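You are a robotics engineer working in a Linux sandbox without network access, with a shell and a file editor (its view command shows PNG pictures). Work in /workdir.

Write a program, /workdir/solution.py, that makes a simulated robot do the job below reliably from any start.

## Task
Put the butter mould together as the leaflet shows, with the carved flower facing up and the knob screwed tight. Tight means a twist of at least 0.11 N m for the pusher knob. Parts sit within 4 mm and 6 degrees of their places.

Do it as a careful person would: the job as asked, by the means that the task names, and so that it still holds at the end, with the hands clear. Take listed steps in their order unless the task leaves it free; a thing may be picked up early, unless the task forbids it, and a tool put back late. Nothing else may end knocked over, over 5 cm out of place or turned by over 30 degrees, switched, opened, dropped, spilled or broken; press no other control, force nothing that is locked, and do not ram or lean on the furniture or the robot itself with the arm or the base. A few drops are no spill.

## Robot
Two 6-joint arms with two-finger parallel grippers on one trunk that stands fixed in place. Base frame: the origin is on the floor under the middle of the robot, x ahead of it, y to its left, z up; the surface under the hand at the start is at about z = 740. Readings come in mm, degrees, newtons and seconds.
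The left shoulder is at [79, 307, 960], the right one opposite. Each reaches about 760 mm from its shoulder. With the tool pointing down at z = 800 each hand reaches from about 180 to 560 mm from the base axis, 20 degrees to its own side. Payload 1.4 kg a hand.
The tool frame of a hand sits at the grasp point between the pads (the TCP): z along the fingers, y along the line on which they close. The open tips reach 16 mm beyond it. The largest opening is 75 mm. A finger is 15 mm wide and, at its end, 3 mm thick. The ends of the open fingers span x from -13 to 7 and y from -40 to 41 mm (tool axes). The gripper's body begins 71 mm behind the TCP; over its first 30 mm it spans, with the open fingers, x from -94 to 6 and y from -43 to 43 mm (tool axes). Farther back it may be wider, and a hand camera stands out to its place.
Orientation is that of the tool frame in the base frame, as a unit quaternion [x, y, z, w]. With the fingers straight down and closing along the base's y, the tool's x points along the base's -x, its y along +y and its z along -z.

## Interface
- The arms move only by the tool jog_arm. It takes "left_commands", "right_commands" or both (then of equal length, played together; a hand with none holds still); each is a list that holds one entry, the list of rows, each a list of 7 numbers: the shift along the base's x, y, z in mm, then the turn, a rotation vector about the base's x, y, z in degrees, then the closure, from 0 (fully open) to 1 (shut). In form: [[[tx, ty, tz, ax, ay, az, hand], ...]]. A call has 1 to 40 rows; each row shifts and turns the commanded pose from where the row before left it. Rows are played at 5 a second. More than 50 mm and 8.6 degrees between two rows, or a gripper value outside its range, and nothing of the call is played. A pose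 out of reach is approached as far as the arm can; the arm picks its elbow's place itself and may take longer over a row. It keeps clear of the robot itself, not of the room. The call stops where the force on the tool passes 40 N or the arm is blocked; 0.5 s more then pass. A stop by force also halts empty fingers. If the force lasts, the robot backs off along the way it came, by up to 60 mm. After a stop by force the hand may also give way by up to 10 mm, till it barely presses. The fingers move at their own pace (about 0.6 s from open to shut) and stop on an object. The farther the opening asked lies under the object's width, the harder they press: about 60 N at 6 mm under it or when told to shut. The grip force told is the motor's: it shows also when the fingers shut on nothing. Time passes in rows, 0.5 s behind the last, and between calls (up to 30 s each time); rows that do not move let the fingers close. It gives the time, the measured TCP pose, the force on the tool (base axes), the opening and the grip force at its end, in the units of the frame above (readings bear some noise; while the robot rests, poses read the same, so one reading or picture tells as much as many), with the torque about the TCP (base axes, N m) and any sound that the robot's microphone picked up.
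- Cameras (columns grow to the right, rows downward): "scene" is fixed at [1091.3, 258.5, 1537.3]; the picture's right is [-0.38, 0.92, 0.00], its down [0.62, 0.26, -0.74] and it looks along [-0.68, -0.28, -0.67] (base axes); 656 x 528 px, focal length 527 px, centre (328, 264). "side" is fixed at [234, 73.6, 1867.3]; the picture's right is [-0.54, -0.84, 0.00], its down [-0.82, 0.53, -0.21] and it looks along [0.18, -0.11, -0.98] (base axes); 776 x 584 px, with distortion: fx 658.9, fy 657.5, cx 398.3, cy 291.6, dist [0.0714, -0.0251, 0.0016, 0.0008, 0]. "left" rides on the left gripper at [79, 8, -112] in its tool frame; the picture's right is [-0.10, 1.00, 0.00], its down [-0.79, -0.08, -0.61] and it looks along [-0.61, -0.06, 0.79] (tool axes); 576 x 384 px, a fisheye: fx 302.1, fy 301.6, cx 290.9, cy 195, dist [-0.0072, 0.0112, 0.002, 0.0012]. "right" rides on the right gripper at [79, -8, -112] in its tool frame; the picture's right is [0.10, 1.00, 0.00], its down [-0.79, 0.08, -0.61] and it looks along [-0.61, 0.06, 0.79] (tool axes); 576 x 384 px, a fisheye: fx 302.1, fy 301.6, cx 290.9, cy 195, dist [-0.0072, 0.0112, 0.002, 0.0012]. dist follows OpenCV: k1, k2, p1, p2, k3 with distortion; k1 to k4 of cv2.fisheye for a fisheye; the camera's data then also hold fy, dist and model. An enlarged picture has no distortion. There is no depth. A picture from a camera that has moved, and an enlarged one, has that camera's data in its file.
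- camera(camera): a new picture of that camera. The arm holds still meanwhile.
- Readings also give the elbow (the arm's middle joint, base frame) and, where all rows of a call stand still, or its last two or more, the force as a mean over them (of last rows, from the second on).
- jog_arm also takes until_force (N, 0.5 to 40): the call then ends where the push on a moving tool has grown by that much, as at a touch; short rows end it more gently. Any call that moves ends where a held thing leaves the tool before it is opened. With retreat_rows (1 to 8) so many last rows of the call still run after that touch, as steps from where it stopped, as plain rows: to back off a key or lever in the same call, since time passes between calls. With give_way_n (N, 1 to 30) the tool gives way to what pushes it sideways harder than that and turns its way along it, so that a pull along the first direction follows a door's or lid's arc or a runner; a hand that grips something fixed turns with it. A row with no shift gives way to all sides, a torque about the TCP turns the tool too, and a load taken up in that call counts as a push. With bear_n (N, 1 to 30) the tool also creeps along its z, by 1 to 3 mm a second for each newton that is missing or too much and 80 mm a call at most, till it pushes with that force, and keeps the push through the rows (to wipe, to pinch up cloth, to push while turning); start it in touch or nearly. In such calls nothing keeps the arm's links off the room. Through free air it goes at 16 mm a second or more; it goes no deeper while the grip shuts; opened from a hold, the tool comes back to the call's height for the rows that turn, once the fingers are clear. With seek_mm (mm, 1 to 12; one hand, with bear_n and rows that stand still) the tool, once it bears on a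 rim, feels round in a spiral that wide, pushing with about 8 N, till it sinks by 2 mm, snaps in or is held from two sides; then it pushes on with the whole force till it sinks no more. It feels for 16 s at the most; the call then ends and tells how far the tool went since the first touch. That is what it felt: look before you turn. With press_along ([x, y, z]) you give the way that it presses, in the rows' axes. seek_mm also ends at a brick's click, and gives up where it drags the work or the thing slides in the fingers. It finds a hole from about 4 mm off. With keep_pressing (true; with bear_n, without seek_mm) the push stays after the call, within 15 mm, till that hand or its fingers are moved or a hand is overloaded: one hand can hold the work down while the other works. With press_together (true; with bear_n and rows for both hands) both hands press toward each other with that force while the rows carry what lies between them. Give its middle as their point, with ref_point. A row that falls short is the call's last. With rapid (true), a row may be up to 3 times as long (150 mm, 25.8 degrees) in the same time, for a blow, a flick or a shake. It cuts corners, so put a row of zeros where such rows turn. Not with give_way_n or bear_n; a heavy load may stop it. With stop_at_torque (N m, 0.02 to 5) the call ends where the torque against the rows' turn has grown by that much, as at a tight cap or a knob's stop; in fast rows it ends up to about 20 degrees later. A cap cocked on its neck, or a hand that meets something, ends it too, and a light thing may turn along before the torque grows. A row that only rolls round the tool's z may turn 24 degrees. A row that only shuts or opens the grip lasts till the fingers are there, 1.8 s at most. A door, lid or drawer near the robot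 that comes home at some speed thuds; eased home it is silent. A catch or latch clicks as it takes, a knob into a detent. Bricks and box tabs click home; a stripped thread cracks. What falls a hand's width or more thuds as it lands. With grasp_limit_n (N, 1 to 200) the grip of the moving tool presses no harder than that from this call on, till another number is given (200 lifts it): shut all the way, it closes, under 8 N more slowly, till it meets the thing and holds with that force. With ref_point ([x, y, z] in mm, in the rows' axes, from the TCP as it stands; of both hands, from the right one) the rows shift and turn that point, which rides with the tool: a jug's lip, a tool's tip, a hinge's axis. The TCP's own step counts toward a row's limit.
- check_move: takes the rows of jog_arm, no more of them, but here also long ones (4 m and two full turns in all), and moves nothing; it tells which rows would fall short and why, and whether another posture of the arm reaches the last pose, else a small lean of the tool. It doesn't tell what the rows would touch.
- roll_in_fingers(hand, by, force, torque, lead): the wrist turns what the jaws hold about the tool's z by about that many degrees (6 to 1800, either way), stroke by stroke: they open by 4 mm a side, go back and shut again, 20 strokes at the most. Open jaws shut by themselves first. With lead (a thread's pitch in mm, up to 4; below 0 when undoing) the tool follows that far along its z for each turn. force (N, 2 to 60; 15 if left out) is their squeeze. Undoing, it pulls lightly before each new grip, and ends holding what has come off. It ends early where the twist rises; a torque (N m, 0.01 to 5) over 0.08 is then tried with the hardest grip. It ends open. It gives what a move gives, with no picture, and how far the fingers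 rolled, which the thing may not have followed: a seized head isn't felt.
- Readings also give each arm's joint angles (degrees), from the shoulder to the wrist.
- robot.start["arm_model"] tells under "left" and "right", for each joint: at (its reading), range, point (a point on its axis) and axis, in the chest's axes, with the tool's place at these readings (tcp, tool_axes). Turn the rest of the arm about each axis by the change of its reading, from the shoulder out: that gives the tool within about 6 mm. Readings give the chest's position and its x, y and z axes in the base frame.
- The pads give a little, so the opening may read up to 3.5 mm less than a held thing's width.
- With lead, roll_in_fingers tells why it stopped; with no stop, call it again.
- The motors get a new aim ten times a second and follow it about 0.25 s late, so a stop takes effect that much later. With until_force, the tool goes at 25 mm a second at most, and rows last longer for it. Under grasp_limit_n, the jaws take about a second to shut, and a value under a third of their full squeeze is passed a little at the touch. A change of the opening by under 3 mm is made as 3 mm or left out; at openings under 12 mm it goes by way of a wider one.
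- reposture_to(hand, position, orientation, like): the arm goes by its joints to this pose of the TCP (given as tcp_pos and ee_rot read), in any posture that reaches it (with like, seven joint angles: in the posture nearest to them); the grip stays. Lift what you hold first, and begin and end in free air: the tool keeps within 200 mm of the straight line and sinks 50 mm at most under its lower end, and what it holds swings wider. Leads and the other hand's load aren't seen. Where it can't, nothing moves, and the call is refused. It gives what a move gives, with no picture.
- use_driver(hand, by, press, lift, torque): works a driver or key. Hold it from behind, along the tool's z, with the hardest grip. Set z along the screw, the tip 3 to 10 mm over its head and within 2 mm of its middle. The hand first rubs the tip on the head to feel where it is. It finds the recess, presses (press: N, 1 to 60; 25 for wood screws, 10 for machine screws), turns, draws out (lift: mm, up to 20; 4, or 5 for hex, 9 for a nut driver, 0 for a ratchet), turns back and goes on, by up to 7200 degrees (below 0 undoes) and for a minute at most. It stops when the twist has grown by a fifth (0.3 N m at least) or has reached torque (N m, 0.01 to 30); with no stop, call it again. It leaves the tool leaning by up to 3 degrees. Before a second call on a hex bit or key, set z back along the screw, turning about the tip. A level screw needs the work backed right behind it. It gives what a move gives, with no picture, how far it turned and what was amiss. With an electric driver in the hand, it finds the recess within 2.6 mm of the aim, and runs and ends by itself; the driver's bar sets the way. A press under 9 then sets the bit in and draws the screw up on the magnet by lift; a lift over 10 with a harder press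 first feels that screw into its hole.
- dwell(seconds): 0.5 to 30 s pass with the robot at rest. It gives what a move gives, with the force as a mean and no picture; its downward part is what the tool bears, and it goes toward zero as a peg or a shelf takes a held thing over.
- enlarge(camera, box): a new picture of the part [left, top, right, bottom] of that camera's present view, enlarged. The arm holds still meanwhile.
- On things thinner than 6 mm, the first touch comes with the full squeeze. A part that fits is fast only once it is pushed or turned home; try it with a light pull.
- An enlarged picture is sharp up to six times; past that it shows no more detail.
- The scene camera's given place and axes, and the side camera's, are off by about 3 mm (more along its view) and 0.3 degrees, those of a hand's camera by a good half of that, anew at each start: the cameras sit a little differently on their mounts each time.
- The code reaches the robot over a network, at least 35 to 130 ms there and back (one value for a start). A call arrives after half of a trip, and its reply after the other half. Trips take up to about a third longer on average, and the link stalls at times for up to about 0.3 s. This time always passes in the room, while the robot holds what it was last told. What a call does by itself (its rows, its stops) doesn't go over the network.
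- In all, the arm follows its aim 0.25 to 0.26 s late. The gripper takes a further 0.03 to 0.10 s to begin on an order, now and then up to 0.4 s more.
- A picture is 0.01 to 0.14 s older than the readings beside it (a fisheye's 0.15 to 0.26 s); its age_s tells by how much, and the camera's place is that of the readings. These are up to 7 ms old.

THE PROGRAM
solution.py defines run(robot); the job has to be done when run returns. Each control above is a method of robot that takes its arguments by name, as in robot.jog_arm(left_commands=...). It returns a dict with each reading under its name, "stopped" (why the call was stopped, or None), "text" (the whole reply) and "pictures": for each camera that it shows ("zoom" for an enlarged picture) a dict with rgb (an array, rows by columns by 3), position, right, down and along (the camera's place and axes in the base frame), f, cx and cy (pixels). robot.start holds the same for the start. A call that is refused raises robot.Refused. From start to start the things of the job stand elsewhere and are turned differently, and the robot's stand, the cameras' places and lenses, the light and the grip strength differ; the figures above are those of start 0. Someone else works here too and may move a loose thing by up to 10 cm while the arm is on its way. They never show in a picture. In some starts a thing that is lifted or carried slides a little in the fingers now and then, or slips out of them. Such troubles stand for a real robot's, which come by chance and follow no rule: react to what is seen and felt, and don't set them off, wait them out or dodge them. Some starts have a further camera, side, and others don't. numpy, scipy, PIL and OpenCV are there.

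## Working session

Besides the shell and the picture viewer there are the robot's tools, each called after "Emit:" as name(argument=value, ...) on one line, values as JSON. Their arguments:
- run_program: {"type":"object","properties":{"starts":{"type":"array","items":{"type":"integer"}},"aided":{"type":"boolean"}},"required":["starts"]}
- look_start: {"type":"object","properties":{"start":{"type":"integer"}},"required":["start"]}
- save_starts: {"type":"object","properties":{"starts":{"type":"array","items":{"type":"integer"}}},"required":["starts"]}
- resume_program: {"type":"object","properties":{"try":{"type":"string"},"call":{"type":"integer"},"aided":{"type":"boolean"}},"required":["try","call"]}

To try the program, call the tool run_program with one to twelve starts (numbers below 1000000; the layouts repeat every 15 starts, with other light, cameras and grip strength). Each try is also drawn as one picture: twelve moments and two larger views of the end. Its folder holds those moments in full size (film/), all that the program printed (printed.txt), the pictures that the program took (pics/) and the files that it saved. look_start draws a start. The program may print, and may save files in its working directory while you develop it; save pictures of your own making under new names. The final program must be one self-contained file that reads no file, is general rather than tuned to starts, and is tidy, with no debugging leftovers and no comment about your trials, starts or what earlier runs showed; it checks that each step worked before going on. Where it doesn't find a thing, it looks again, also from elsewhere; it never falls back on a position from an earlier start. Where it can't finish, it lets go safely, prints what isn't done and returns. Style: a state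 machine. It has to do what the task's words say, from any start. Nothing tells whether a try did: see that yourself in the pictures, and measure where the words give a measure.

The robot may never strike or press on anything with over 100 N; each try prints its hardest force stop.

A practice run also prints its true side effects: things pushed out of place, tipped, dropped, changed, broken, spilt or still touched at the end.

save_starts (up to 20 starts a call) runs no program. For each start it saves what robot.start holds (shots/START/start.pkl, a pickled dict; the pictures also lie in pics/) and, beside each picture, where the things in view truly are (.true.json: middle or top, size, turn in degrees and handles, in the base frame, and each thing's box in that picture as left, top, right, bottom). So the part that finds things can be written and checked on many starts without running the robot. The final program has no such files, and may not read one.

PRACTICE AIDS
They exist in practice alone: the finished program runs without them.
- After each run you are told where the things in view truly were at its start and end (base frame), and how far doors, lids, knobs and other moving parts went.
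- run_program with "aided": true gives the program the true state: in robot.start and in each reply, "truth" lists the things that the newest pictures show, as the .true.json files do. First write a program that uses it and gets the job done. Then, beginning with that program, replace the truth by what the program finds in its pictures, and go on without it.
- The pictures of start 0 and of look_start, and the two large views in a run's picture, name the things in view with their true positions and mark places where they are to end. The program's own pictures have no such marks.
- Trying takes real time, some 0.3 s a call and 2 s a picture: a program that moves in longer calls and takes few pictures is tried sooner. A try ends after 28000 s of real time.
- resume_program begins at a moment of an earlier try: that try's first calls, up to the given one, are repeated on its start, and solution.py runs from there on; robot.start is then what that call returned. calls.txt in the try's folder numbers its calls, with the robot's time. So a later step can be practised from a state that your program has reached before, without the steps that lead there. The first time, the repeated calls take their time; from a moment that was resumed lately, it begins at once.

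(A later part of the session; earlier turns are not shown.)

```bash
cd /workdir; wc -l src/*.py dev/*.py; cat src/j_job.py
```

```text
    90 src/a_geom.py
    58 src/b_kin.py
   180 src/c_shapes.py
   160 src/d_parts.py
   332 src/e_fit.py
    93 src/e_search.py
   167 src/f_robot.py
   204 src/g_world.py
   104 src/h_find.py
   269 src/i_plan.py
   421 src/j_job.py
    40 dev/basefit.py
     6 dev/build.py
     7 dev/calls.py
   126 dev/debug.py
    78 dev/exp1.py
    26 dev/exp2.py
    14 dev/exp3.py
    21 dev/exp4.py
    19 dev/exp5.py
    36 dev/exp6.py
    18 dev/findcheck.py
    20 dev/findview.py
    18 dev/hyst.py
    19 dev/layouts.py
    11 dev/load.py
    20 dev/mock.py
    15 dev/mont.py
    31 dev/pairs.py
    24 dev/parfit.py
    15 dev/plancheck.py
    28 dev/replay.py
    64 dev/shapes0.py
    10 dev/show.py
    13 dev/snap.py
     4 dev/sub.py
    16 dev/sv.py
    26 dev/thresh.py
    39 dev/track.py
    30 dev/util0.py
    40 dev/util1.py
  2912 total


# ---------------------------------------------------------------- the job

class Mishap(Exception):
    """A move didn't go as planned."""


class Job:
    """The state machine. Each state is a method that returns the next one."""

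    TILES = [(vec(180, y - 215), vec(750, y + 215)) for y in (280, -110, -500)]
    OUTLOOKS = [vec(400, -130), vec(500, -420), vec(520, 200), vec(600, -130), vec(300, 100)]
    PATIENCE = 12                           # visits to one state for one part
    TWIST = 0.16                            # N m to which the knob is screwed
    TURNS = 14                              # about twice as many as the stud's thread has

    def __init__(self, robot):
        self.world = World(robot)
        self.finder, self.planner = Finder(self.world), Planner(self.world)
        self.berths = {arm: self.planner.berth(arm) for arm in self.world.arms}
        self.move = None
        self.active = self.world.arms[0]    # the arm that moved last
        self.visits = Counter()
        self.turned, self.tight = 0.0, False

    def run(self, state):
        while state:
            visit = state.__name__, len(self.fitted)
            self.visits[visit] += 1
            try:
                state = state() if self.visits[visit] <= self.PATIENCE or state == self.screw else self.give_up()
            except (Mishap, self.world.robot.Refused):
                state = self.recover

    # ---- what the states share

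    @property
    def fitted(self):
        return self.world.family(self.world.base)[1:]

    def free_seats(self, kind):
        taken = [part.value[:3, 3] for part in self.fitted if part.kind is kind]
        return [seat for seat in kind.seats if all(np.linalg.norm(seat[:2, 3] - p[:2]) > 20 for p in taken)]

    def dropped(self, arm):
        return arm.load and arm.width < self.move.grip.width - 6

    def glide(self, arm, poses, **options):
        self.active = arm
        if poses is None or arm.glide(poses, **options) or self.dropped(arm):
            raise Mishap

    def travel(self, arm, goal):
        self.glide(arm, None if goal is None else self.planner.route(arm, goal))

    def slide(self, arm, goal, pace, **options):
        self.glide(arm, straight(arm.tool.value, goal, pace), **options)

    def park(self, *arms):
        for arm in arms:
            if np.linalg.norm(offset(arm.tool.value, self.berths[arm])[:3]) > 40:
                self.travel(arm, self.berths[arm])

    def scan(self, cameras, tiles):
        """Search these stretches of the table for what is missing."""
        sweeps = []
        for low, high in tiles:
            corners = block(*zip(low, high), (TABLE, TABLE + 80)).corners
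            sweeps += [Sweep(view, low, high) for view in (camera.view(corners) for camera in cameras) if view]
        self.finder.search(sweeps)

    def scan_by_hand(self, place):
        """Search round a place from straight above, with the hand that reaches it best."""
        point = np.r_[place, TABLE]
        (cost, pose), arm = min(((self.planner.outlook(arm, point), arm) for arm in self.world.arms),
                                key=lambda option: option[0][0])
        if cost < np.inf:
            self.park(*(other for other in self.world.arms if other is not arm))
            self.travel(arm, pose)
            self.scan([arm.camera], [(place - 190, place + 190)])

    def over(self, height, yaw=0.0):
        """The tool pose that holds the part so high over its goal."""
        move = self.move
        goal = self.world.base.pose @ move.goal if move.seated else move.goal
        return goal @ flat(0, 0, height, yaw) @ inv(move.part.value)

    def misfit(self):
        """The most by which the part is over its seat and off sideways, and by how much it leans."""
        part, goal = self.move.part, self.move.goal
        pose = inv(goal) @ inv(self.world.base.pose) @ part.pose
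        ends = np.array([(x, 0, 0) for x in (-0.43, 0.43)]) * part.kind.size * bool(part.kind.period)
        errors = apply(pose, ends) - ends
        return errors[:, 2].max(), np.linalg.norm(errors[:, :2], axis=1).max(), tilt_of(pose)

    def watch(self, touching, views=1):
        """Look at the mould and the held part together. Returns those of the two that didn't show."""
        world, move = self.world, self.move
        part = move.part
        world.belief.loosen(part, vec(0.2, 0.05, 0.2, 0.1, 0.1, 0.1) * (1 + touching))
        world.belief.loosen(part, world.swivel(part, 0.3 + 1.2 * touching))
        world.belief.loosen(world.base, vec(0.2, 0.2, 0.02, 0.02, 0.02, 0.1) * (1 + 5 * touching))
        points = np.vstack([part.box(8), apply(world.base.pose @ move.goal, part.kind.corners * (1.3, 1.3, 1))])
        unseen = world.look(move.arm, [world.base, part], points, views)
        if part.kind is KNOB:
            move.goal = frame((*world.of_kind(PUSHER)[0].value[:2, 3], move.goal[2, 3]), move.goal[:3, :3])
        return unseen

    def feel_in(self, depth):
        """Lower the part into the mouth of its guides, circling a little; wider, the more often it has missed."""
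        entry = self.move.part.kind.entry
        radius = min(0.5 * self.visits['align', len(self.fitted)], 2.0)
        shares = np.linspace(0, 1, 25)[1:]
        circle = radius * np.minimum(1, 6 * np.minimum(shares, 1 - shares))[:, None] * np.tile(compass(8), (3, 1))
        self.glide(self.move.arm, [frame(aside) @ self.over(entry + 3 - (3 + depth) * share)
                                   for aside, share in zip(circle, shares)])

    def stroke(self, step):
        """The tool's poses for turning the knob about its axis, from where the hand is as far as it can go."""
        arm, hold = self.move.arm, self.move.grip.pose
        return self.planner.arc(arm, self.upright(self.move.part), hold, step)

    def upright(self, knob):
        """The knob's pose, plumb and turned the way that the hand stands to it."""
        return flat(*knob.pose[:3, 3], yaw_of(self.move.arm.tool.value @ inv(self.move.grip.pose)))

    def twist(self, poses, press, torque):
        """Turn the knob, pressing the mould on the table. Returns whether the twist grew by so much."""
        arm = self.move.arm
        stopped = arm.glide(poses, bear_n=press, press_along=[0, 0, -1], stop_at_torque=torque)
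        if stopped and 'torque' not in stopped:
            raise Mishap
        return bool(stopped)

    def watch_knob(self, views=1):
        """Look at the knob on its stud. Returns how high it is over its seat."""
        world, knob = self.world, self.move.part
        world.belief.loosen(world.of_kind(PUSHER)[0], (0.7, 0.7, 0, 0, 0, 0.5))
        world.belief.loosen(knob, (0.7, 0.7, 0.7, 0, 0, 0))
        world.belief.loosen(world.base, (0.5, 0.5, 0, 0, 0, 0.3))
        if world.look(self.move.arm, [world.base], knob.box(45), views):
            raise Mishap
        return knob.value[2, 3] - KNOB.seats[0][2, 3]

    # ---- the states

    def survey(self):
        """Find everything, and note what the hands have to keep away from."""
        world = self.world
        self.park(*world.arms)
        self.scan(world.fixed_cameras, self.TILES)
        for place in self.OUTLOOKS[:3]:
            if world.missing:
                self.scan_by_hand(place)
        if len(world.of_kind(MATS)) == 2:
            row, reach = world.mat_row()
            world.fixtures.append(fixture(row @ frame((MAT[0] / 2 + 10, 0, 0)) @ spin(0, 20, 0), block((0, 200), (-reach, reach), (0, 300))))
        world.fixtures += [fixture(board.pose, *(block((-28, 28), (7 * side, 13 * side), (0, 12)) for side in (-1, 1)))
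                           for board in world.of_kind(END)]
        return self.choose

    def search(self):
        """Find again what has gone missing: first near its old place, then all over the table."""
        world = self.world
        holder = next((arm for arm in world.arms if arm.load), None)
        kind = LEAFLET[min(len(self.fitted), len(LEAFLET) - 1)]

        def wanted():
            return [thing for thing in world.missing if thing.kind is BASE or thing.kind is kind and not holder]

        places = [thing.pose[:2, 3] for thing in wanted() if thing.pose[2, 3] > 0]
        self.scan([self.active.camera] + world.fixed_cameras, [(place - 130, place + 130) for place in places])
        if wanted():
            self.park(*world.arms)
            self.scan(world.fixed_cameras, self.TILES)
        for place in places + self.OUTLOOKS:
            if wanted():
                self.scan_by_hand(place)
        if world.base.found and holder:
            return self.carry
        found = world.base.found and (len(self.fitted) == len(LEAFLET) or any(t.parent is None for t in world.of_kind(kind)))
        return self.choose if found else self.give_up

    def choose(self):
        """Plan the next move for the part that the leaflet wants next."""
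        world = self.world
        if not world.base.found:
            return self.search
        if len(self.fitted) == len(LEAFLET):
            return self.finish if self.tight else self.reach_knob
        kind = LEAFLET[len(self.fitted)]
        loose = [part for part in world.of_kind(kind) if part.parent is None]
        if len(loose) < len(self.free_seats(kind)) and not self.visits['search', len(self.fitted)] or not loose:
            return self.search
        _, self.move = min((self.planner.plan(part, self.free_seats(kind)) for part in loose), key=lambda plan: plan[0])
        return self.approach if self.move else self.give_up

    def approach(self):
        """Go high over the part and make sure of it."""
        world, move = self.world, self.move
        arm, part = move.arm, move.part
        self.park(*(other for other in world.arms if other is not arm))
        arm.opening = move.grip.wide
        self.travel(arm, self.planner.aloft(arm, part.pose @ move.grip.taking, TABLE + 140))
        if world.look(arm, [part]):
            world.lose(part)
            return self.search
        return self.choose if move.outdated() else self.grasp

    def grasp(self):
        """Come down on the part, looking on the way, and shut the fingers on it."""
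        world, move = self.world, self.move
        arm, part, grip = move.arm, move.part, move.grip
        self.travel(arm, raised(part.pose @ grip.taking, part.kind.size[2] + 26 - grip.pose[2, 3]))
        for _ in range(4):
            if world.look(arm, [part]):
                world.lose(part)
            if not part.found or move.outdated():
                raise Mishap
            error = offset(arm.tool.value, part.pose @ grip.taking)
            if np.linalg.norm(error[:3]) < 3 and abs(error[2]) < 2 and np.linalg.norm(error[3:]) < 2:
                break
            self.slide(arm, part.pose @ grip.taking, 10)
        error = offset(inv(arm.tool.pose) @ part.pose, inv(grip.taking)) * (1, 0, 1, 0, 1, 0)
        arm.set_fingers(0)
        if abs(arm.width - grip.width) > 4.5:
            raise Mishap
        world.attach(part, arm.tool, world.GRIPPED, arm.tool.pose @ nudged(inv(grip.pose), error))
        arm.load = part
        return self.lift

    def lift(self):
        """Raise the part clear of whatever it is in or on, and see how it sits in the fingers."""
        arm, part = self.move.arm, self.move.part
        points, others = apply(part.pose, part.kind.points), self.planner.obstacles(part)
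        rise = next((rise for rise in range(25, 100, 10) if gap(points + rise * UP, others, 5) > 3), 25)
        self.slide(arm, raised(arm.tool.value, rise), 10)
        self.world.look(arm, [part])
        return self.carry

    def carry(self):
        """Bring the part high over its goal, and make sure that the mould is still where it was."""
        world, move = self.world, self.move
        arm = move.arm
        if move.seated and self.planner.seat_cost(arm, move.part.kind, move.goal, inv(move.part.value)) == np.inf:
            self.move = self.planner.refuge(move)
            return self.carry if self.move else self.give_up
        above = self.over(0)
        bottom = apply(above @ move.part.value, move.part.kind.corners)[:, 2].min()
        self.travel(arm, self.planner.aloft(arm, above, above[2, 3] + TABLE + POST_TOP + 26 - bottom))
        if world.base in world.look(arm, [world.base, move.part], views=1 + move.seated):
            world.lose(world.base)
            return self.search
        return self.align if move.seated else self.put_down

    def put_down(self):
        """Stand the part on a free spot of the table, to take it anew from there."""
        move = self.move
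        if self.planner.crowd_cost(move.part, move.goal, self.over(0), move.grip.wide) == np.inf or gap(
                apply(move.goal, move.part.kind.points), self.planner.obstacles(move.part)) < 10:
            self.move = self.planner.refuge(move)
            return self.carry if self.move else self.give_up
        self.travel(move.arm, self.over(15))
        self.world.look(move.arm, [move.part], views=2)
        self.slide(move.arm, self.over(-2), 5)
        return self.release

    def align(self):
        """Hold the part just over its guides, and correct until the pictures show it true to them."""
        move = self.move
        kind = move.part.kind
        height = kind.entry + 4
        if self.misfit()[0] > height + 8:
            self.travel(move.arm, self.over(height))
        else:
            self.glide(move.arm, straight(move.arm.tool.value, self.over(height + 6), 8) +
                       [self.over(height + rise) for rise in (6, 3, 0)], strained=True)
        for attempt in range(6):
            if self.world.base in self.watch(False, views=1 + (attempt % 3 == 0)):
                return self.carry
            now, aside, lean = self.misfit()
            if max(aside / kind.slack, lean, abs(now - height) / 3.5) < 1 + 0.1 * attempt:
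                break
            self.glide(move.arm, [self.over(height + rise) for rise in (6, 6, 3, 0)])
        return self.thread if kind is KNOB else self.insert

    def insert(self):
        """Lower the part along its guides in steps, and see after each that it has followed."""
        move = self.move
        entry = move.part.kind.entry
        self.feel_in(6)
        self.watch(True)
        if self.misfit()[0] > entry - 2:
            return self.align
        for height in [entry - 38] * (entry > 48) + [-1.5]:
            for push in (0, 4, 8, 12):
                self.slide(move.arm, self.over(height - push), 5, strained=push > 0)
                self.watch(True, views=1 + (push > 0))
                if self.misfit()[0] < (height + 12 if height > 0 else 2.2):
                    break
            else:
                return self.align
        return self.release

    def thread(self):
        """Set the knob on the stud, and turn it till the thread has it."""
        move = self.move
        self.feel_in(3)
        self.twist(self.planner.arc(move.arm, self.upright(move.part), inv(move.part.value), -7.5)[:24], 4, self.TWIST)
        self.watch(True, views=2)
        height, aside, lean = self.misfit()
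        if height < KNOB.entry + 1 and aside < 3.5 and lean < 5:
            return self.release
        self.glide(move.arm, self.planner.arc(move.arm, self.upright(move.part), inv(move.part.value), 7.5))
        return self.lift

    def release(self):
        """Let go, rise, and see that the part stands where it should."""
        world, move = self.world, self.move
        arm, part = move.arm, move.part
        arm.set_fingers(move.grip.loose)
        if not move.seated:
            world.lay(part, flat(*part.pose[:3, 3], yaw_of(part.pose)))
        elif arm.load:
            world.install(part, raised(move.goal, self.misfit()[0] if part.kind is KNOB else 0))
            world.belief.loosen(world.base, (1, 1, 0, 0, 0, 0.5))
        arm.load = None
        self.slide(arm, raised(arm.tool.value, 45), 10)
        if not move.seated:
            world.look(arm, [part])
        elif world.look(arm, [world.base, part], part.box(30)) and world.look(arm, [world.base, part], views=3):
            pass
        return self.choose

    def reach_knob(self):
        """Bring the open fingers round the knob, in the grip that allows the longest strokes."""
        world = self.world
        knob = world.of_kind(KNOB)[0]
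        cost, move = min(self.planner.endings(knob, KNOB.seats), key=lambda ending: ending[0])
        if cost == np.inf:
            return self.give_up
        self.move, arm = move, move.arm
        self.park(*(other for other in world.arms if other is not arm))
        arm.opening = move.grip.loose
        hold = spin(0, 0, yaw_of(world.base.pose @ move.goal) - 20) @ move.grip.pose
        self.travel(arm, self.planner.aloft(arm, frame(knob.pose[:3, 3]) @ hold, knob.pose[2, 3] + 75))
        if world.look(arm, [world.base], views=2):
            world.lose(world.base)
            return self.search
        self.travel(arm, frame(knob.pose[:3, 3]) @ hold)
        return self.screw

    def screw(self):
        """One stroke: open, turn back, take the knob again and turn it on; slowly, once it is nearly home."""
        arm, knob, grip = self.move.arm, self.move.part, self.move.grip
        arm.set_fingers(grip.loose)
        self.glide(arm, self.stroke(8))
        height = self.watch_knob()
        if np.linalg.norm(offset(arm.tool.value, self.upright(knob) @ grip.pose)[:3] * (1, 1, 0.4)) > 1.5:
            self.glide(arm, [self.upright(knob) @ grip.pose] * 2)
        arm.set_fingers(0, squeeze=14)
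        if abs(arm.width - grip.width) > 4.5:
            raise Mishap
        step = 6 if height > 1.8 else 3
        poses = self.stroke(-step)
        if self.twist(poses, 5, 0.1):
            return self.tighten
        self.turned += max(step * len(poses), 30) / 360
        return self.screw if self.turned < self.TURNS else self.give_up

    def tighten(self):
        """Give the knob the full twist, and see that it is down on the pusher."""
        poses = self.stroke(-1.2)[:25]
        self.tight = len(poses) > 10 and self.twist(poses, 8, self.TWIST) and self.watch_knob(views=2) < 3
        return self.release if self.tight else self.screw

    def recover(self):
        """After a mishap: rise from whatever the hand is at, and start the step afresh."""
        world, arm = self.world, self.active
        if self.move:
            self.planner.failures[self.move.arm, self.move.grip] += 1
        if self.dropped(arm):
            world.lose(arm.load)
            arm.load = None
        if arm.load:
            return self.lift if arm.tool.value[2, 3] < TABLE + 150 else self.carry
        if self.move and arm.opening < self.move.grip.loose:
            arm.set_fingers(self.move.grip.loose)
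        if arm.tool.value[2, 3] < TABLE + 150:
            arm.glide(straight(arm.tool.value, self.planner.aloft(arm, arm.tool.value, arm.tool.value[2, 3] + 40), 10))
        return self.choose if self.move else self.survey

    def finish(self):
        """Take the hands away, and have a last look."""
        world = self.world
        self.park(*world.arms)
        print('The mould is not where it was put together.' if world.look(None, [world.base]) else 'Done.')

    def give_up(self):
        """Stand what is in the hand on the table, take the hands away, and tell what is left to do."""
        arm = self.active
        if arm.load:
            with suppress(Mishap):
                self.lift()
                self.move = self.planner.refuge(self.move) or self.move
                self.travel(arm, None if self.move.seated else self.over(15))
            drop = apply(arm.load.pose, arm.load.kind.corners)[:, 2].min() - TABLE
            arm.glide(straight(arm.tool.value, raised(arm.tool.value, -drop - 1), 5), until_force=15)
        arm.set_fingers(max(arm.opening, arm.width + 8))
        arm.load = None
        with suppress(Mishap):
            self.slide(arm, self.planner.aloft(arm, arm.tool.value, TABLE + 180), 10)
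            self.park(*self.world.arms)
        steps = ['fit the ' + kind.name for kind in LEAFLET[len(self.fitted):]]
        print('Not done:', ', '.join(steps + ['screw the knob tight'] * (not self.tight) or ['take the hands away']))


def run(robot):
    job = Job(robot)
    job.run(job.survey)
```

```bash
cd /workdir; cat src/a_geom.py src/b_kin.py src/c_shapes.py src/d_parts.py
```

```text
from collections import Counter
from contextlib import suppress
from functools import cached_property
from itertools import islice, product, takewhile

import cv2
import numpy as np
from scipy.optimize import linprog
from scipy.spatial import ConvexHull
from scipy.spatial.transform import Rotation


# ---------------------------------------------------------------- rigid motions (mm, degrees)

def vec(*values):
    return np.array(values, float)


def unit(v):
    return v / np.maximum(np.linalg.norm(v, axis=-1, keepdims=True), 1e-12)


def rot(degrees):
    """Rotation matrix of a rotation vector."""
    return cv2.Rodrigues(np.radians(np.asarray(degrees, float)))[0]


def turn_of(R):
    """Rotation vector of a rotation matrix."""
    return np.degrees(Rotation.from_matrix(R).as_rotvec())


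def frame(p=(0, 0, 0), R=None):
    T = np.eye(4)
    T[:3, 3] = p
    if R is not None:
        T[:3, :3] = R
    return T


def flat(x, y, z, yaw=0.0):
    return frame((x, y, z), rot((0, 0, yaw)))


def spin(rx, ry, rz):
    return frame(R=rot((rx, ry, rz)))


def inv(T):
    return frame(-T[:3, :3].T @ T[:3, 3], T[:3, :3].T)


def apply(T, points):
    return np.asarray(points, float) @ T[:3, :3].T + T[:3, 3]


def raised(T, dz):
    return frame((0, 0, dz)) @ T


def nudged(T, step):
    """T shifted by step[:3] and turned about its own origin by step[3:], in the parent's axes."""
    return frame(T[:3, 3] + step[:3], rot(step[3:]) @ T[:3, :3])


def offset(A, B):
    """The step that nudges B into A."""
    return np.r_[A[:3, 3] - B[:3, 3], turn_of(A[:3, :3] @ B[:3, :3].T)]


def straight(A, B, pace):
    """Poses on the straight way from A to B, about pace mm apart."""
    way = offset(B, A)
    count = int(np.ceil(max(np.linalg.norm(way[:3]), 5 * np.linalg.norm(way[3:]), 1e-9) / pace))
    return [nudged(A, way * (k + 1) / count) for k in range(count)]


def yaw_of(T):
    return np.degrees(np.arctan2(T[1, 0], T[0, 0]))


def tilt_of(T):
    return np.degrees(np.arccos(np.clip(T[2, 2], -1, 1)))


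def wrap(angle, period=360.0):
    return (angle + period / 2) % period - period / 2


DOWN = spin(0, 180, 0)


# ---------------------------------------------------------------- arm kinematics

class Linkage:
    """Closed-form kinematics of one arm: a swivel, three pitch joints, a yaw and a roll."""

    def __init__(self, model, chest):
        keep = [0, 1, 3, 4, 5, 6]
        self.at = np.array(model['at'], float)[keep]
        self.range = np.array(model['range'], float)[keep]
        self.points = apply(chest, np.array(model['point'], float)[keep])
        self.axes = unit(np.array(model['axis'], float)[keep] @ chest[:3, :3].T)
        u, _, vt = np.linalg.svd(np.array(model['tool_axes'], float).T)
        self.tool = chest @ frame(model['tcp'], u @ vt)
        P, A = self.points, self.axes
        t = np.linalg.lstsq(np.c_[A[4], -A[5]], P[5] - P[4], rcond=None)[0]
        wrist = P[4] + t[0] * A[4]
        outward = np.cross(A[1], (0, 0, 1))
        self.foot = np.r_[P[0, :2], P[1, 2]]
        self.stub = (P[1] - P[0]) @ outward
        links = [P[2] - P[1], P[3] - P[2], wrist - P[3]]
        self.lengths = [np.linalg.norm(v) for v in links]
        self.bend = np.degrees(np.arctan2(links[1] @ outward, links[1][2])) - self.at[1] - self.at[2]
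        self.wrist = apply(inv(self.tool), wrist)
        self.sense = np.sign(A[0, 2])

    def forward(self, q):
        """Tool pose, and each joint's point and axis, at these joint angles."""
        T = np.eye(4)
        points, axes = [], []
        for p, a, change in zip(self.points, self.axes, q - self.at):
            points.append(apply(T, p))
            axes.append(T[:3, :3] @ a)
            R = rot(a * change)
            T = T @ frame(p - R @ p, R)
        return T @ self.tool, np.array(points), np.array(axes)

    def inverse(self, T):
        """Joint angles for a tool pose, and the degrees left to the nearest limit (below 0: unreachable)."""
        w = apply(T, self.wrist) - self.foot
        swivel = np.arctan2(w[1], w[0])
        outward, across = vec(np.cos(swivel), np.sin(swivel), 0), vec(-np.sin(swivel), np.cos(swivel), 0)
        z = T[:3, 2]
        pitch = np.arctan2(z @ outward, z[2]) % (2 * np.pi)
        yaw = np.arccos(np.clip(self.sense * z @ across, -1, 1))
        back = unit(np.cross(across, z))
        roll = np.arctan2(-(T[:3, 1] @ back), T[:3, 0] @ back)
        a, b, c = self.lengths
        r, h = w @ outward - self.stub - c * np.sin(pitch), w[2] - c * np.cos(pitch)
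        span = np.hypot(r, h)
        elbow = np.arccos(np.clip((span ** 2 - a * a - b * b) / (2 * a * b), -1, 1))
        shoulder = np.arctan2(r, h) - np.arctan2(b * np.sin(elbow), a + b * np.cos(elbow))
        q = np.degrees([self.sense * swivel, shoulder, elbow, pitch - shoulder - elbow, yaw, self.sense * roll])
        q[2] -= self.bend
        q[3] += self.bend
        room = min((q - self.range[:, 0]).min(), (self.range[:, 1] - q).min(), 0.5 * (a + b - span))
        return q, room


# ---------------------------------------------------------------- shapes

UP = vec(0, 0, 1)


class Solid:
    """A convex body."""

    def __init__(self, corners):
        self.corners = np.asarray(corners, float)
        planes = ConvexHull(self.corners).equations
        self.planes = planes[np.unique(planes.round(3), axis=0, return_index=True)[1]]
        self.middle = (self.corners.min(0) + self.corners.max(0)) / 2
        self.radius = np.linalg.norm(self.corners - self.middle, axis=1).max()

    def blocks(self, eye, points):
        """Which of the points this body hides from an eye outside it."""
        rays = points - eye
        share = np.clip(rays @ (self.middle - eye) / (rays * rays).sum(1), 0, 1)
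        near = np.flatnonzero(np.linalg.norm(eye + rays * share[:, None] - self.middle, axis=1) < self.radius)
        hidden = np.zeros(len(points), bool)
        if len(near):
            start = self.planes[:, :3] @ eye + self.planes[:, 3]
            rate = rays[near] @ self.planes[:, :3].T
            t = -start / np.where(np.abs(rate) < 1e-9, 1e-9, rate)
            enter = np.where(rate < 0, t, 0).max(1)
            leave = np.where(rate < 0, 1, t).min(1)
            hidden[near] = (enter > 0) & (enter < np.minimum(leave, 1))
        return hidden

    def distance(self, points):
        """A lower bound of each point's distance, below 0 inside."""
        return (points @ self.planes[:, :3].T + self.planes[:, 3]).max(1)


class Rod:
    """A row of balls along a line: a rough stand-in for an arm's link."""

    def __init__(self, a, b, girth):
        length = np.linalg.norm(b - a)
        self.centres, self.girth = np.linspace(a, b, 2 + int(length / girth)), girth
        self.middle, self.radius = (a + b) / 2, length / 2 + girth

    def blocks(self, eye, points):
        rays = points - eye
        share = np.clip(rays @ (self.centres - eye).T / (rays * rays).sum(1)[:, None], 0, 1)
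        gaps = eye + rays[:, None] * share[..., None] - self.centres
        return (np.linalg.norm(gaps, axis=2) < self.girth).any(1)

    def distance(self, points):
        return np.linalg.norm(points[:, None] - self.centres, axis=2).min(1) - self.girth


def block(xs, ys, zs):
    return Solid([(x, y, z) for x in xs for y in ys for z in zs])


def compass(count):
    angles = np.arange(count) * 2 * np.pi / count
    return np.c_[np.cos(angles), np.sin(angles), np.zeros(count)]


class Shape:
    """What a thing looks like (edges, outlines of turned parts, face colours) and the room it takes."""

    PITCH = 3.0

    def __init__(self):
        self.edges = np.zeros((0, 14))      # point, tangent, the two faces' normals, rounding, weight
        self.turned = np.zeros((0, 7))      # axis x, axis y, radius, z, outward and upward normal, weight
        self.skin = np.zeros((0, 6))        # point, normal
        self.solids = []

    def _edge(self, points, tangents, first, second, rounding, weight):
        columns = [np.broadcast_to(c, (len(points), 3)) for c in (points, tangents, first, second)]
        self.edges = np.vstack([self.edges, np.c_[tuple(columns + [np.tile((rounding, weight), (len(points), 1))])]])

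    def line(self, a, b, first, second, rounding=0.0, weight=1.0):
        length = np.linalg.norm(b - a)
        margin = min(1.0 + rounding, length / 2) / length
        shares = np.linspace(margin, 1 - margin, max(2, round(length / self.PITCH)))
        self._edge(a + shares[:, None] * (b - a), unit(b - a), first, second, rounding, weight)

    def ring(self, centre, radii, normal=UP, yaw=0.0, count=16, weight=1.0):
        """An ellipse on a level face: a hole's mouth or a carving."""
        c, R = compass(count), rot((0, 0, yaw))
        tangents = unit(np.c_[-c[:, 1] * radii[0], c[:, 0] * radii[1], c[:, 2]]) @ R.T
        self._edge(centre + (c * (*radii, 0)) @ R.T, tangents, normal, normal, 0.0, weight)

    def prism(self, outline, height, rounding=0.0):
        """Edges of an upright prism with an anticlockwise outline."""
        corners = np.c_[np.array(outline, float), np.zeros(len(outline))]
        normals = np.cross(unit(np.roll(corners, -1, 0) - corners), UP)
        for k, (a, n) in enumerate(zip(corners, normals)):
            b, before = corners[(k + 1) % len(corners)], normals[k - 1]
            self.line(a + height * UP, b + height * UP, UP, n, rounding)
            self.line(a, b, -UP, n, rounding, 0.5)
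            if np.cross(before, n)[2] > 0:
                self.line(a, a + height * UP, before, n, rounding)

    def slab(self, length, width, height, rounding=0.0):
        x, y = length / 2, width / 2
        self.prism([(-x, -y), (x, -y), (x, y), (-x, y)], height, rounding)
        self.filled((-x, x), (-y, y), (0, height))

    def bevelled_slab(self, length, width, height, bevel):
        half, corners = vec(length, width, 0) / 2, []
        for out in compass(4).round():
            along = np.cross(UP, out) * (half - bevel)
            faces = [-UP, unit(out - UP), out, unit(out + UP), UP]
            for k, (inset, z) in enumerate([(bevel, 0), (0, bevel), (0, height - bevel), (bevel, height)]):
                middle = out * (half - inset) + z * UP
                corners += [middle - along, middle + along]
                self.line(*corners[-2:], *faces[k:k + 2], 0.01, 1.0 if k > 1 else 0.5)
        self.filled((-half[0], half[0]), (-half[1], half[1]), (0, height))
        self.solids[-1] = Solid(corners)

    def filled(self, xs, ys, zs):
        self.solids.append(block(xs, ys, zs))
        spans = np.array([xs, ys, zs], float)
        ticks = [np.linspace(lo + 2, hi - 2, max(2, round((hi - lo) / 9))) for lo, hi in spans]
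        for axis in range(3):
            for end in (0, 1):
                grid = [spans[axis, end:end + 1] if k == axis else ticks[k] for k in range(3)]
                points = np.stack(np.meshgrid(*grid), -1).reshape(-1, 3)
                normals = np.tile(np.eye(3)[axis] * (2 * end - 1), (len(points), 1))
                self.skin = np.vstack([self.skin, np.c_[points, normals]])

    def lathe(self, x, y, profile, rims=(), bends=(), weight=1.0, wooden=True):
        """A convex turned body. profile: (radius, z) going up; rims and bends: its sharp and its soft corners."""
        profile = np.array(profile, float)
        steps = np.diff(profile, axis=0)
        normals = unit(np.c_[steps[:, 1], -steps[:, 0]])
        for start, step, normal in zip(profile, steps, normals):
            count = max(1, round(np.linalg.norm(step) / self.PITCH))
            for share in (np.arange(count) + 0.5) / count:
                self.turned = np.vstack([self.turned, (x, y, *(start + share * step), *normal, weight)])
        normals = np.vstack([(0, -1), normals, (0, 1)])
        for k in (*rims, *bends):
            radius, z = profile[k]
            c = compass(max(14, round(2.5 * radius)))
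            faces = [c * normals[j, 0] + UP * normals[j, 1] for j in (k, k + 1)]
            self._edge((x, y, z) + radius * c, np.cross(UP, c), *faces, 0.01 * (k in bends), weight * (1.0 if k else 0.5))
        c = compass(12)
        self.solids.append(Solid(np.vstack([(x, y, z) + radius * c for radius, z in profile])))
        if wooden:
            for (radius, z), (out, up) in zip((profile[1:] + profile[:-1]) / 2, normals[1:-1]):
                self.skin = np.vstack([self.skin, np.c_[(x, y, z) + radius * c, c * out + UP * up]])
            self.skin = np.vstack([self.skin, np.c_[(x, y, profile[-1, 1]) + 0.7 * profile[-1, 0] * c, 0 * c + UP]])

    def contour(self, eye):
        """The edge points that face the eye: places, tangents, weights and places just off the surface."""
        e = self.edges
        place, tangent, first, second = e[:, 0:3], e[:, 3:6], e[:, 6:9], e[:, 9:12]
        sight = unit(eye - place)
        a, b = (first * sight).sum(1), (second * sight).sum(1)
        between = unit(first + second)
        grazing = unit(np.cross(tangent, sight))
        grazing *= np.sign((grazing * between).sum(1))[:, None]
        crease = np.minimum(a, b) > 0
        facing = np.where(crease[:, None], between, grazing)
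        place = place + e[:, 12:13] * (facing - first - second)
        weight = e[:, 13] * np.where(crease & (e[:, 12] > 0), 0.3, 1.0)
        weight = weight * (np.linalg.norm(np.cross(tangent, sight), axis=1) > 0.15)
        seen = (np.maximum(a, b) > 0.02) & (weight > 0)
        found = [(place[seen], tangent[seen], weight[seen], (e[:, 0:3] + 0.3 * between)[seen])]
        t = self.turned
        if len(t):
            away = eye[:2] - t[:, :2]
            cosine = (t[:, 4] * t[:, 2] - t[:, 5] * (eye[2] - t[:, 3])) / (t[:, 4] * np.hypot(*away.T) + 1e-9)
            ok = np.abs(cosine) < 0.97
            t, bearing, swing = t[ok], np.arctan2(away[ok, 1], away[ok, 0]), np.arccos(cosine[ok])
            for angle in (bearing - swing, bearing + swing):
                out = np.c_[np.cos(angle), np.sin(angle), 0 * angle]
                place = t[:, [0, 1, 3]] + t[:, 2:3] * out
                normal = out * t[:, 4:5] + UP * t[:, 5:6]
                found.append((place, unit(np.cross(normal, eye - place)), t[:, 6], place + 0.3 * normal))
        return [np.concatenate(column) for column in zip(*found)]


# ---------------------------------------------------------------- the mould's parts and the gripper

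TABLE = 740.0
MAT = vec(295, 295, 9)
DECK, RIM, POST_TOP = 20.0, 80.0, 101.0     # heights of the base board, the mould's walls and its posts
LIGHT, DARK, GREEN = range(3)


class Kind:
    """One sort of part. Its frame has the origin in the middle of its underside and x along its length."""

    def __init__(self, name, size, colour=LIGHT, period=180.0):
        self.name, self.size, self.colour = name, vec(*size), colour
        self.period = period                # it looks the same after this turn about z
        self.shape = Shape()
        self.seats = []                     # where parts of this kind belong, in the base board's frame
        self.entry = 0.0                    # how far over its seat it first meets what guides it
        self.slack = 1.0                    # how far off it may be there
        self.play = 0.5                     # how far off it may sit

    @cached_property
    def corners(self):
        return np.vstack([solid.corners for solid in self.shape.solids])

    @cached_property
    def points(self):
        return hull_points(self.shape.solids, 6.0)

    def twins(self, pose):
        """The poses in which the part looks the same."""
        return [pose @ spin(0, 0, yaw) for yaw in np.arange(0, 360, self.period or 30)]


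def base_kind():
    kind = Kind('base board', (200, 120, POST_TOP))
    kind.shape.bevelled_slab(200, 120.2, DECK, 2.0)
    for x in (-1, 1):
        kind.shape.lathe(35 * x, 0, [(4, DECK), (4, 23.5), (2.6, 26)], rims=(0, 2))
        for y in (-1, 1):
            kind.shape.lathe(80 * x, 36 * y, [(4, DECK), (4, 98.8), (2.6, 101.3)], rims=(0, 2))
    return kind


def plate_kind():
    kind = Kind('flower plate', (107, 53, 18))
    kind.shape.slab(*kind.size)
    kind.shape.ring(18 * UP, (3.75, 3.75), count=8)
    for k, way in enumerate(compass(8)):
        kind.shape.ring(18 * UP + 13.5 * way, (7.1, 3.2), yaw=45 * k, count=10)
    for x in (-1, 1):
        for y in (-1, 1):
            kind.shape.ring(vec(37 * x, 9 * y, 18), (11, 4), yaw=28 * x * y, count=14)
    kind.seats, kind.entry, kind.slack, kind.play = [flat(0, 0, DECK)], 6.0, 1.4, 0.8
    return kind


def side_kind():
    kind = Kind('side board', (188, 16, 60), period=360.0)
    near, far = 54.8, 68.3
    grooved = [(94, 8), (far, 8), (far, 3), (near, 3), (near, 8)]
    kind.shape.prism([(-94, -8), (94, -8)] + grooved + [(-x, y) for x, y in grooved[::-1]], 59.8, 0.5)
    kind.shape.filled((-94, 94), (-8, 3), (0, 60))
    for xs in ((-94, -far), (-near, near), (far, 94)):
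        kind.shape.filled(xs, (3, 8), (0, 60))
    for x in (-80, 80):
        kind.shape.ring(vec(x, 0, 60), (4.55, 4.55))
    kind.seats, kind.entry = [flat(0, -36, DECK), flat(0, 36, DECK, 180)], POST_TOP - DECK
    return kind


def end_kind():
    kind = Kind('end board', (65, 12, 60), colour=DARK)
    kind.shape.slab(64.4, 12.2, 59.5, 1.7)
    kind.seats, kind.entry, kind.slack = [flat(x, 0, DECK, 90) for x in (-61.5, 61.5)], RIM - DECK, 0.7
    return kind


def tie_kind():
    kind = Kind('tie bar', (104, 18, 14), colour=DARK)
    kind.shape.slab(103.8, 17.8, 13.8, 0.6)
    for x in (-36, 36):
        kind.shape.ring(vec(x, 0, 14), (4.6, 4.6))
    kind.seats, kind.entry = [flat(x, 0, RIM, 90) for x in (-80, 80)], POST_TOP - RIM
    return kind


def pusher_kind():
    kind = Kind('pusher', (107, 53, 72))
    kind.shape.slab(107.2, 53.2, 14.5, 1.5)
    kind.shape.lathe(0, 0, [(11, 14), (11, 61)], rims=(0, 1))
    kind.shape.lathe(0, 0, [(4, 61), (4, 70.8), (3, 71.8)], rims=(0, 2), wooden=False)
    kind.seats, kind.entry, kind.play = [flat(0, 0, 38)], RIM - 38, 1.3
    return kind


def knob_kind():
    kind = Kind('knob', (42, 42, 36), colour=DARK, period=0.0)
    kind.shape.lathe(0, 0, [(12, 0), (12, 13)], rims=(0,))
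    kind.shape.lathe(0, 0, [(12, 13), (19.5, 16), (21, 20), (21, 29), (18, 34), (6, 36)], bends=(1, 2, 3, 4))
    kind.seats, kind.entry, kind.slack, kind.play = [flat(0, 0, 99.3)], 10.5, 0.7, 1.3
    return kind


def mat_kind():
    kind = Kind('mat', MAT, colour=GREEN, period=90.0)
    kind.shape.slab(*MAT)
    return kind


BASE, PLATE, SIDE, END, TIE, PUSHER, KNOB, MATS = (
    make() for make in (base_kind, plate_kind, side_kind, end_kind, tie_kind, pusher_kind, knob_kind, mat_kind))
LEAFLET = [PLATE, SIDE, SIDE, END, END, TIE, TIE, PUSHER, KNOB]

WIDEST = 75.0
PAD = vec(-1, 0, 6)                         # the middle of the grip, in the tool frame
FINGER = [(16, -8, 3), (0, -20, 6), (-13, -30, 8.5), (-20, -36, 11.5), (-40, -58, 20), (-55, -96, 25), (-66, -96, 25)]
FINGER_FRONT = 7.0                          # FINGER: z, x of the back edge, thickness (tool frame)


def finger_shape(side):
    """The finger on the tool's +y or -y side, with its inner face at y = 0."""
    shape = Shape()
    levels = np.array([[(x, y, z) for x in (FINGER_FRONT, back) for y in (0, side * thick)]
                       for z, back, thick in FINGER], float)
    shape.solids = [Solid(np.vstack(pair)) for pair in zip(levels, levels[1:])]
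    return shape


def palm_shape():
    shape = Shape()
    shape.solids = [block((-98, 8), (-43, 43), (-88, -64)), block((-98, -15), (-30, 30), (-140, -88)),
                    block((-120, 32), (-60, 60), (-200, -140)), block((-15, 70), (-14, 14), (-130, -118)),
                    block((68, 102), (-25, 25), (-139, -105))]
    return shape


def hull_points(solids, pitch):
    """Points all over the surfaces of convex bodies, about pitch apart."""
    points = []
    for solid in solids:
        for a, b, c in solid.corners[ConvexHull(solid.corners).simplices]:
            n = int(np.ceil(2 * max(np.linalg.norm(v) for v in (b - a, c - b, a - c)) / pitch))
            i, j = np.nonzero(np.add.outer(np.arange(n + 1), np.arange(n + 1)) <= n)
            points.append(a + np.outer(i, b - a) / n + np.outer(j, c - a) / n)
    points = np.vstack([solid.corners for solid in solids] + points)
    first = np.unique(np.floor(points / pitch), axis=0, return_index=True)[1]
    return np.vstack([solid.corners for solid in solids] + [points[first]])


FINGERS = {side: finger_shape(side) for side in (-1, 1)}
PALM = palm_shape()
FINGER_POINTS = {side: hull_points(shape.solids, 5.0) for side, shape in FINGERS.items()}
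PALM_POINTS = hull_points(PALM.solids, 14.0)


def hand_points(opening):
    """Points all over the gripper, in the tool frame."""
    return np.vstack([points + (0, side * opening / 2, 0) for side, points in FINGER_POINTS.items()] + [PALM_POINTS])
```

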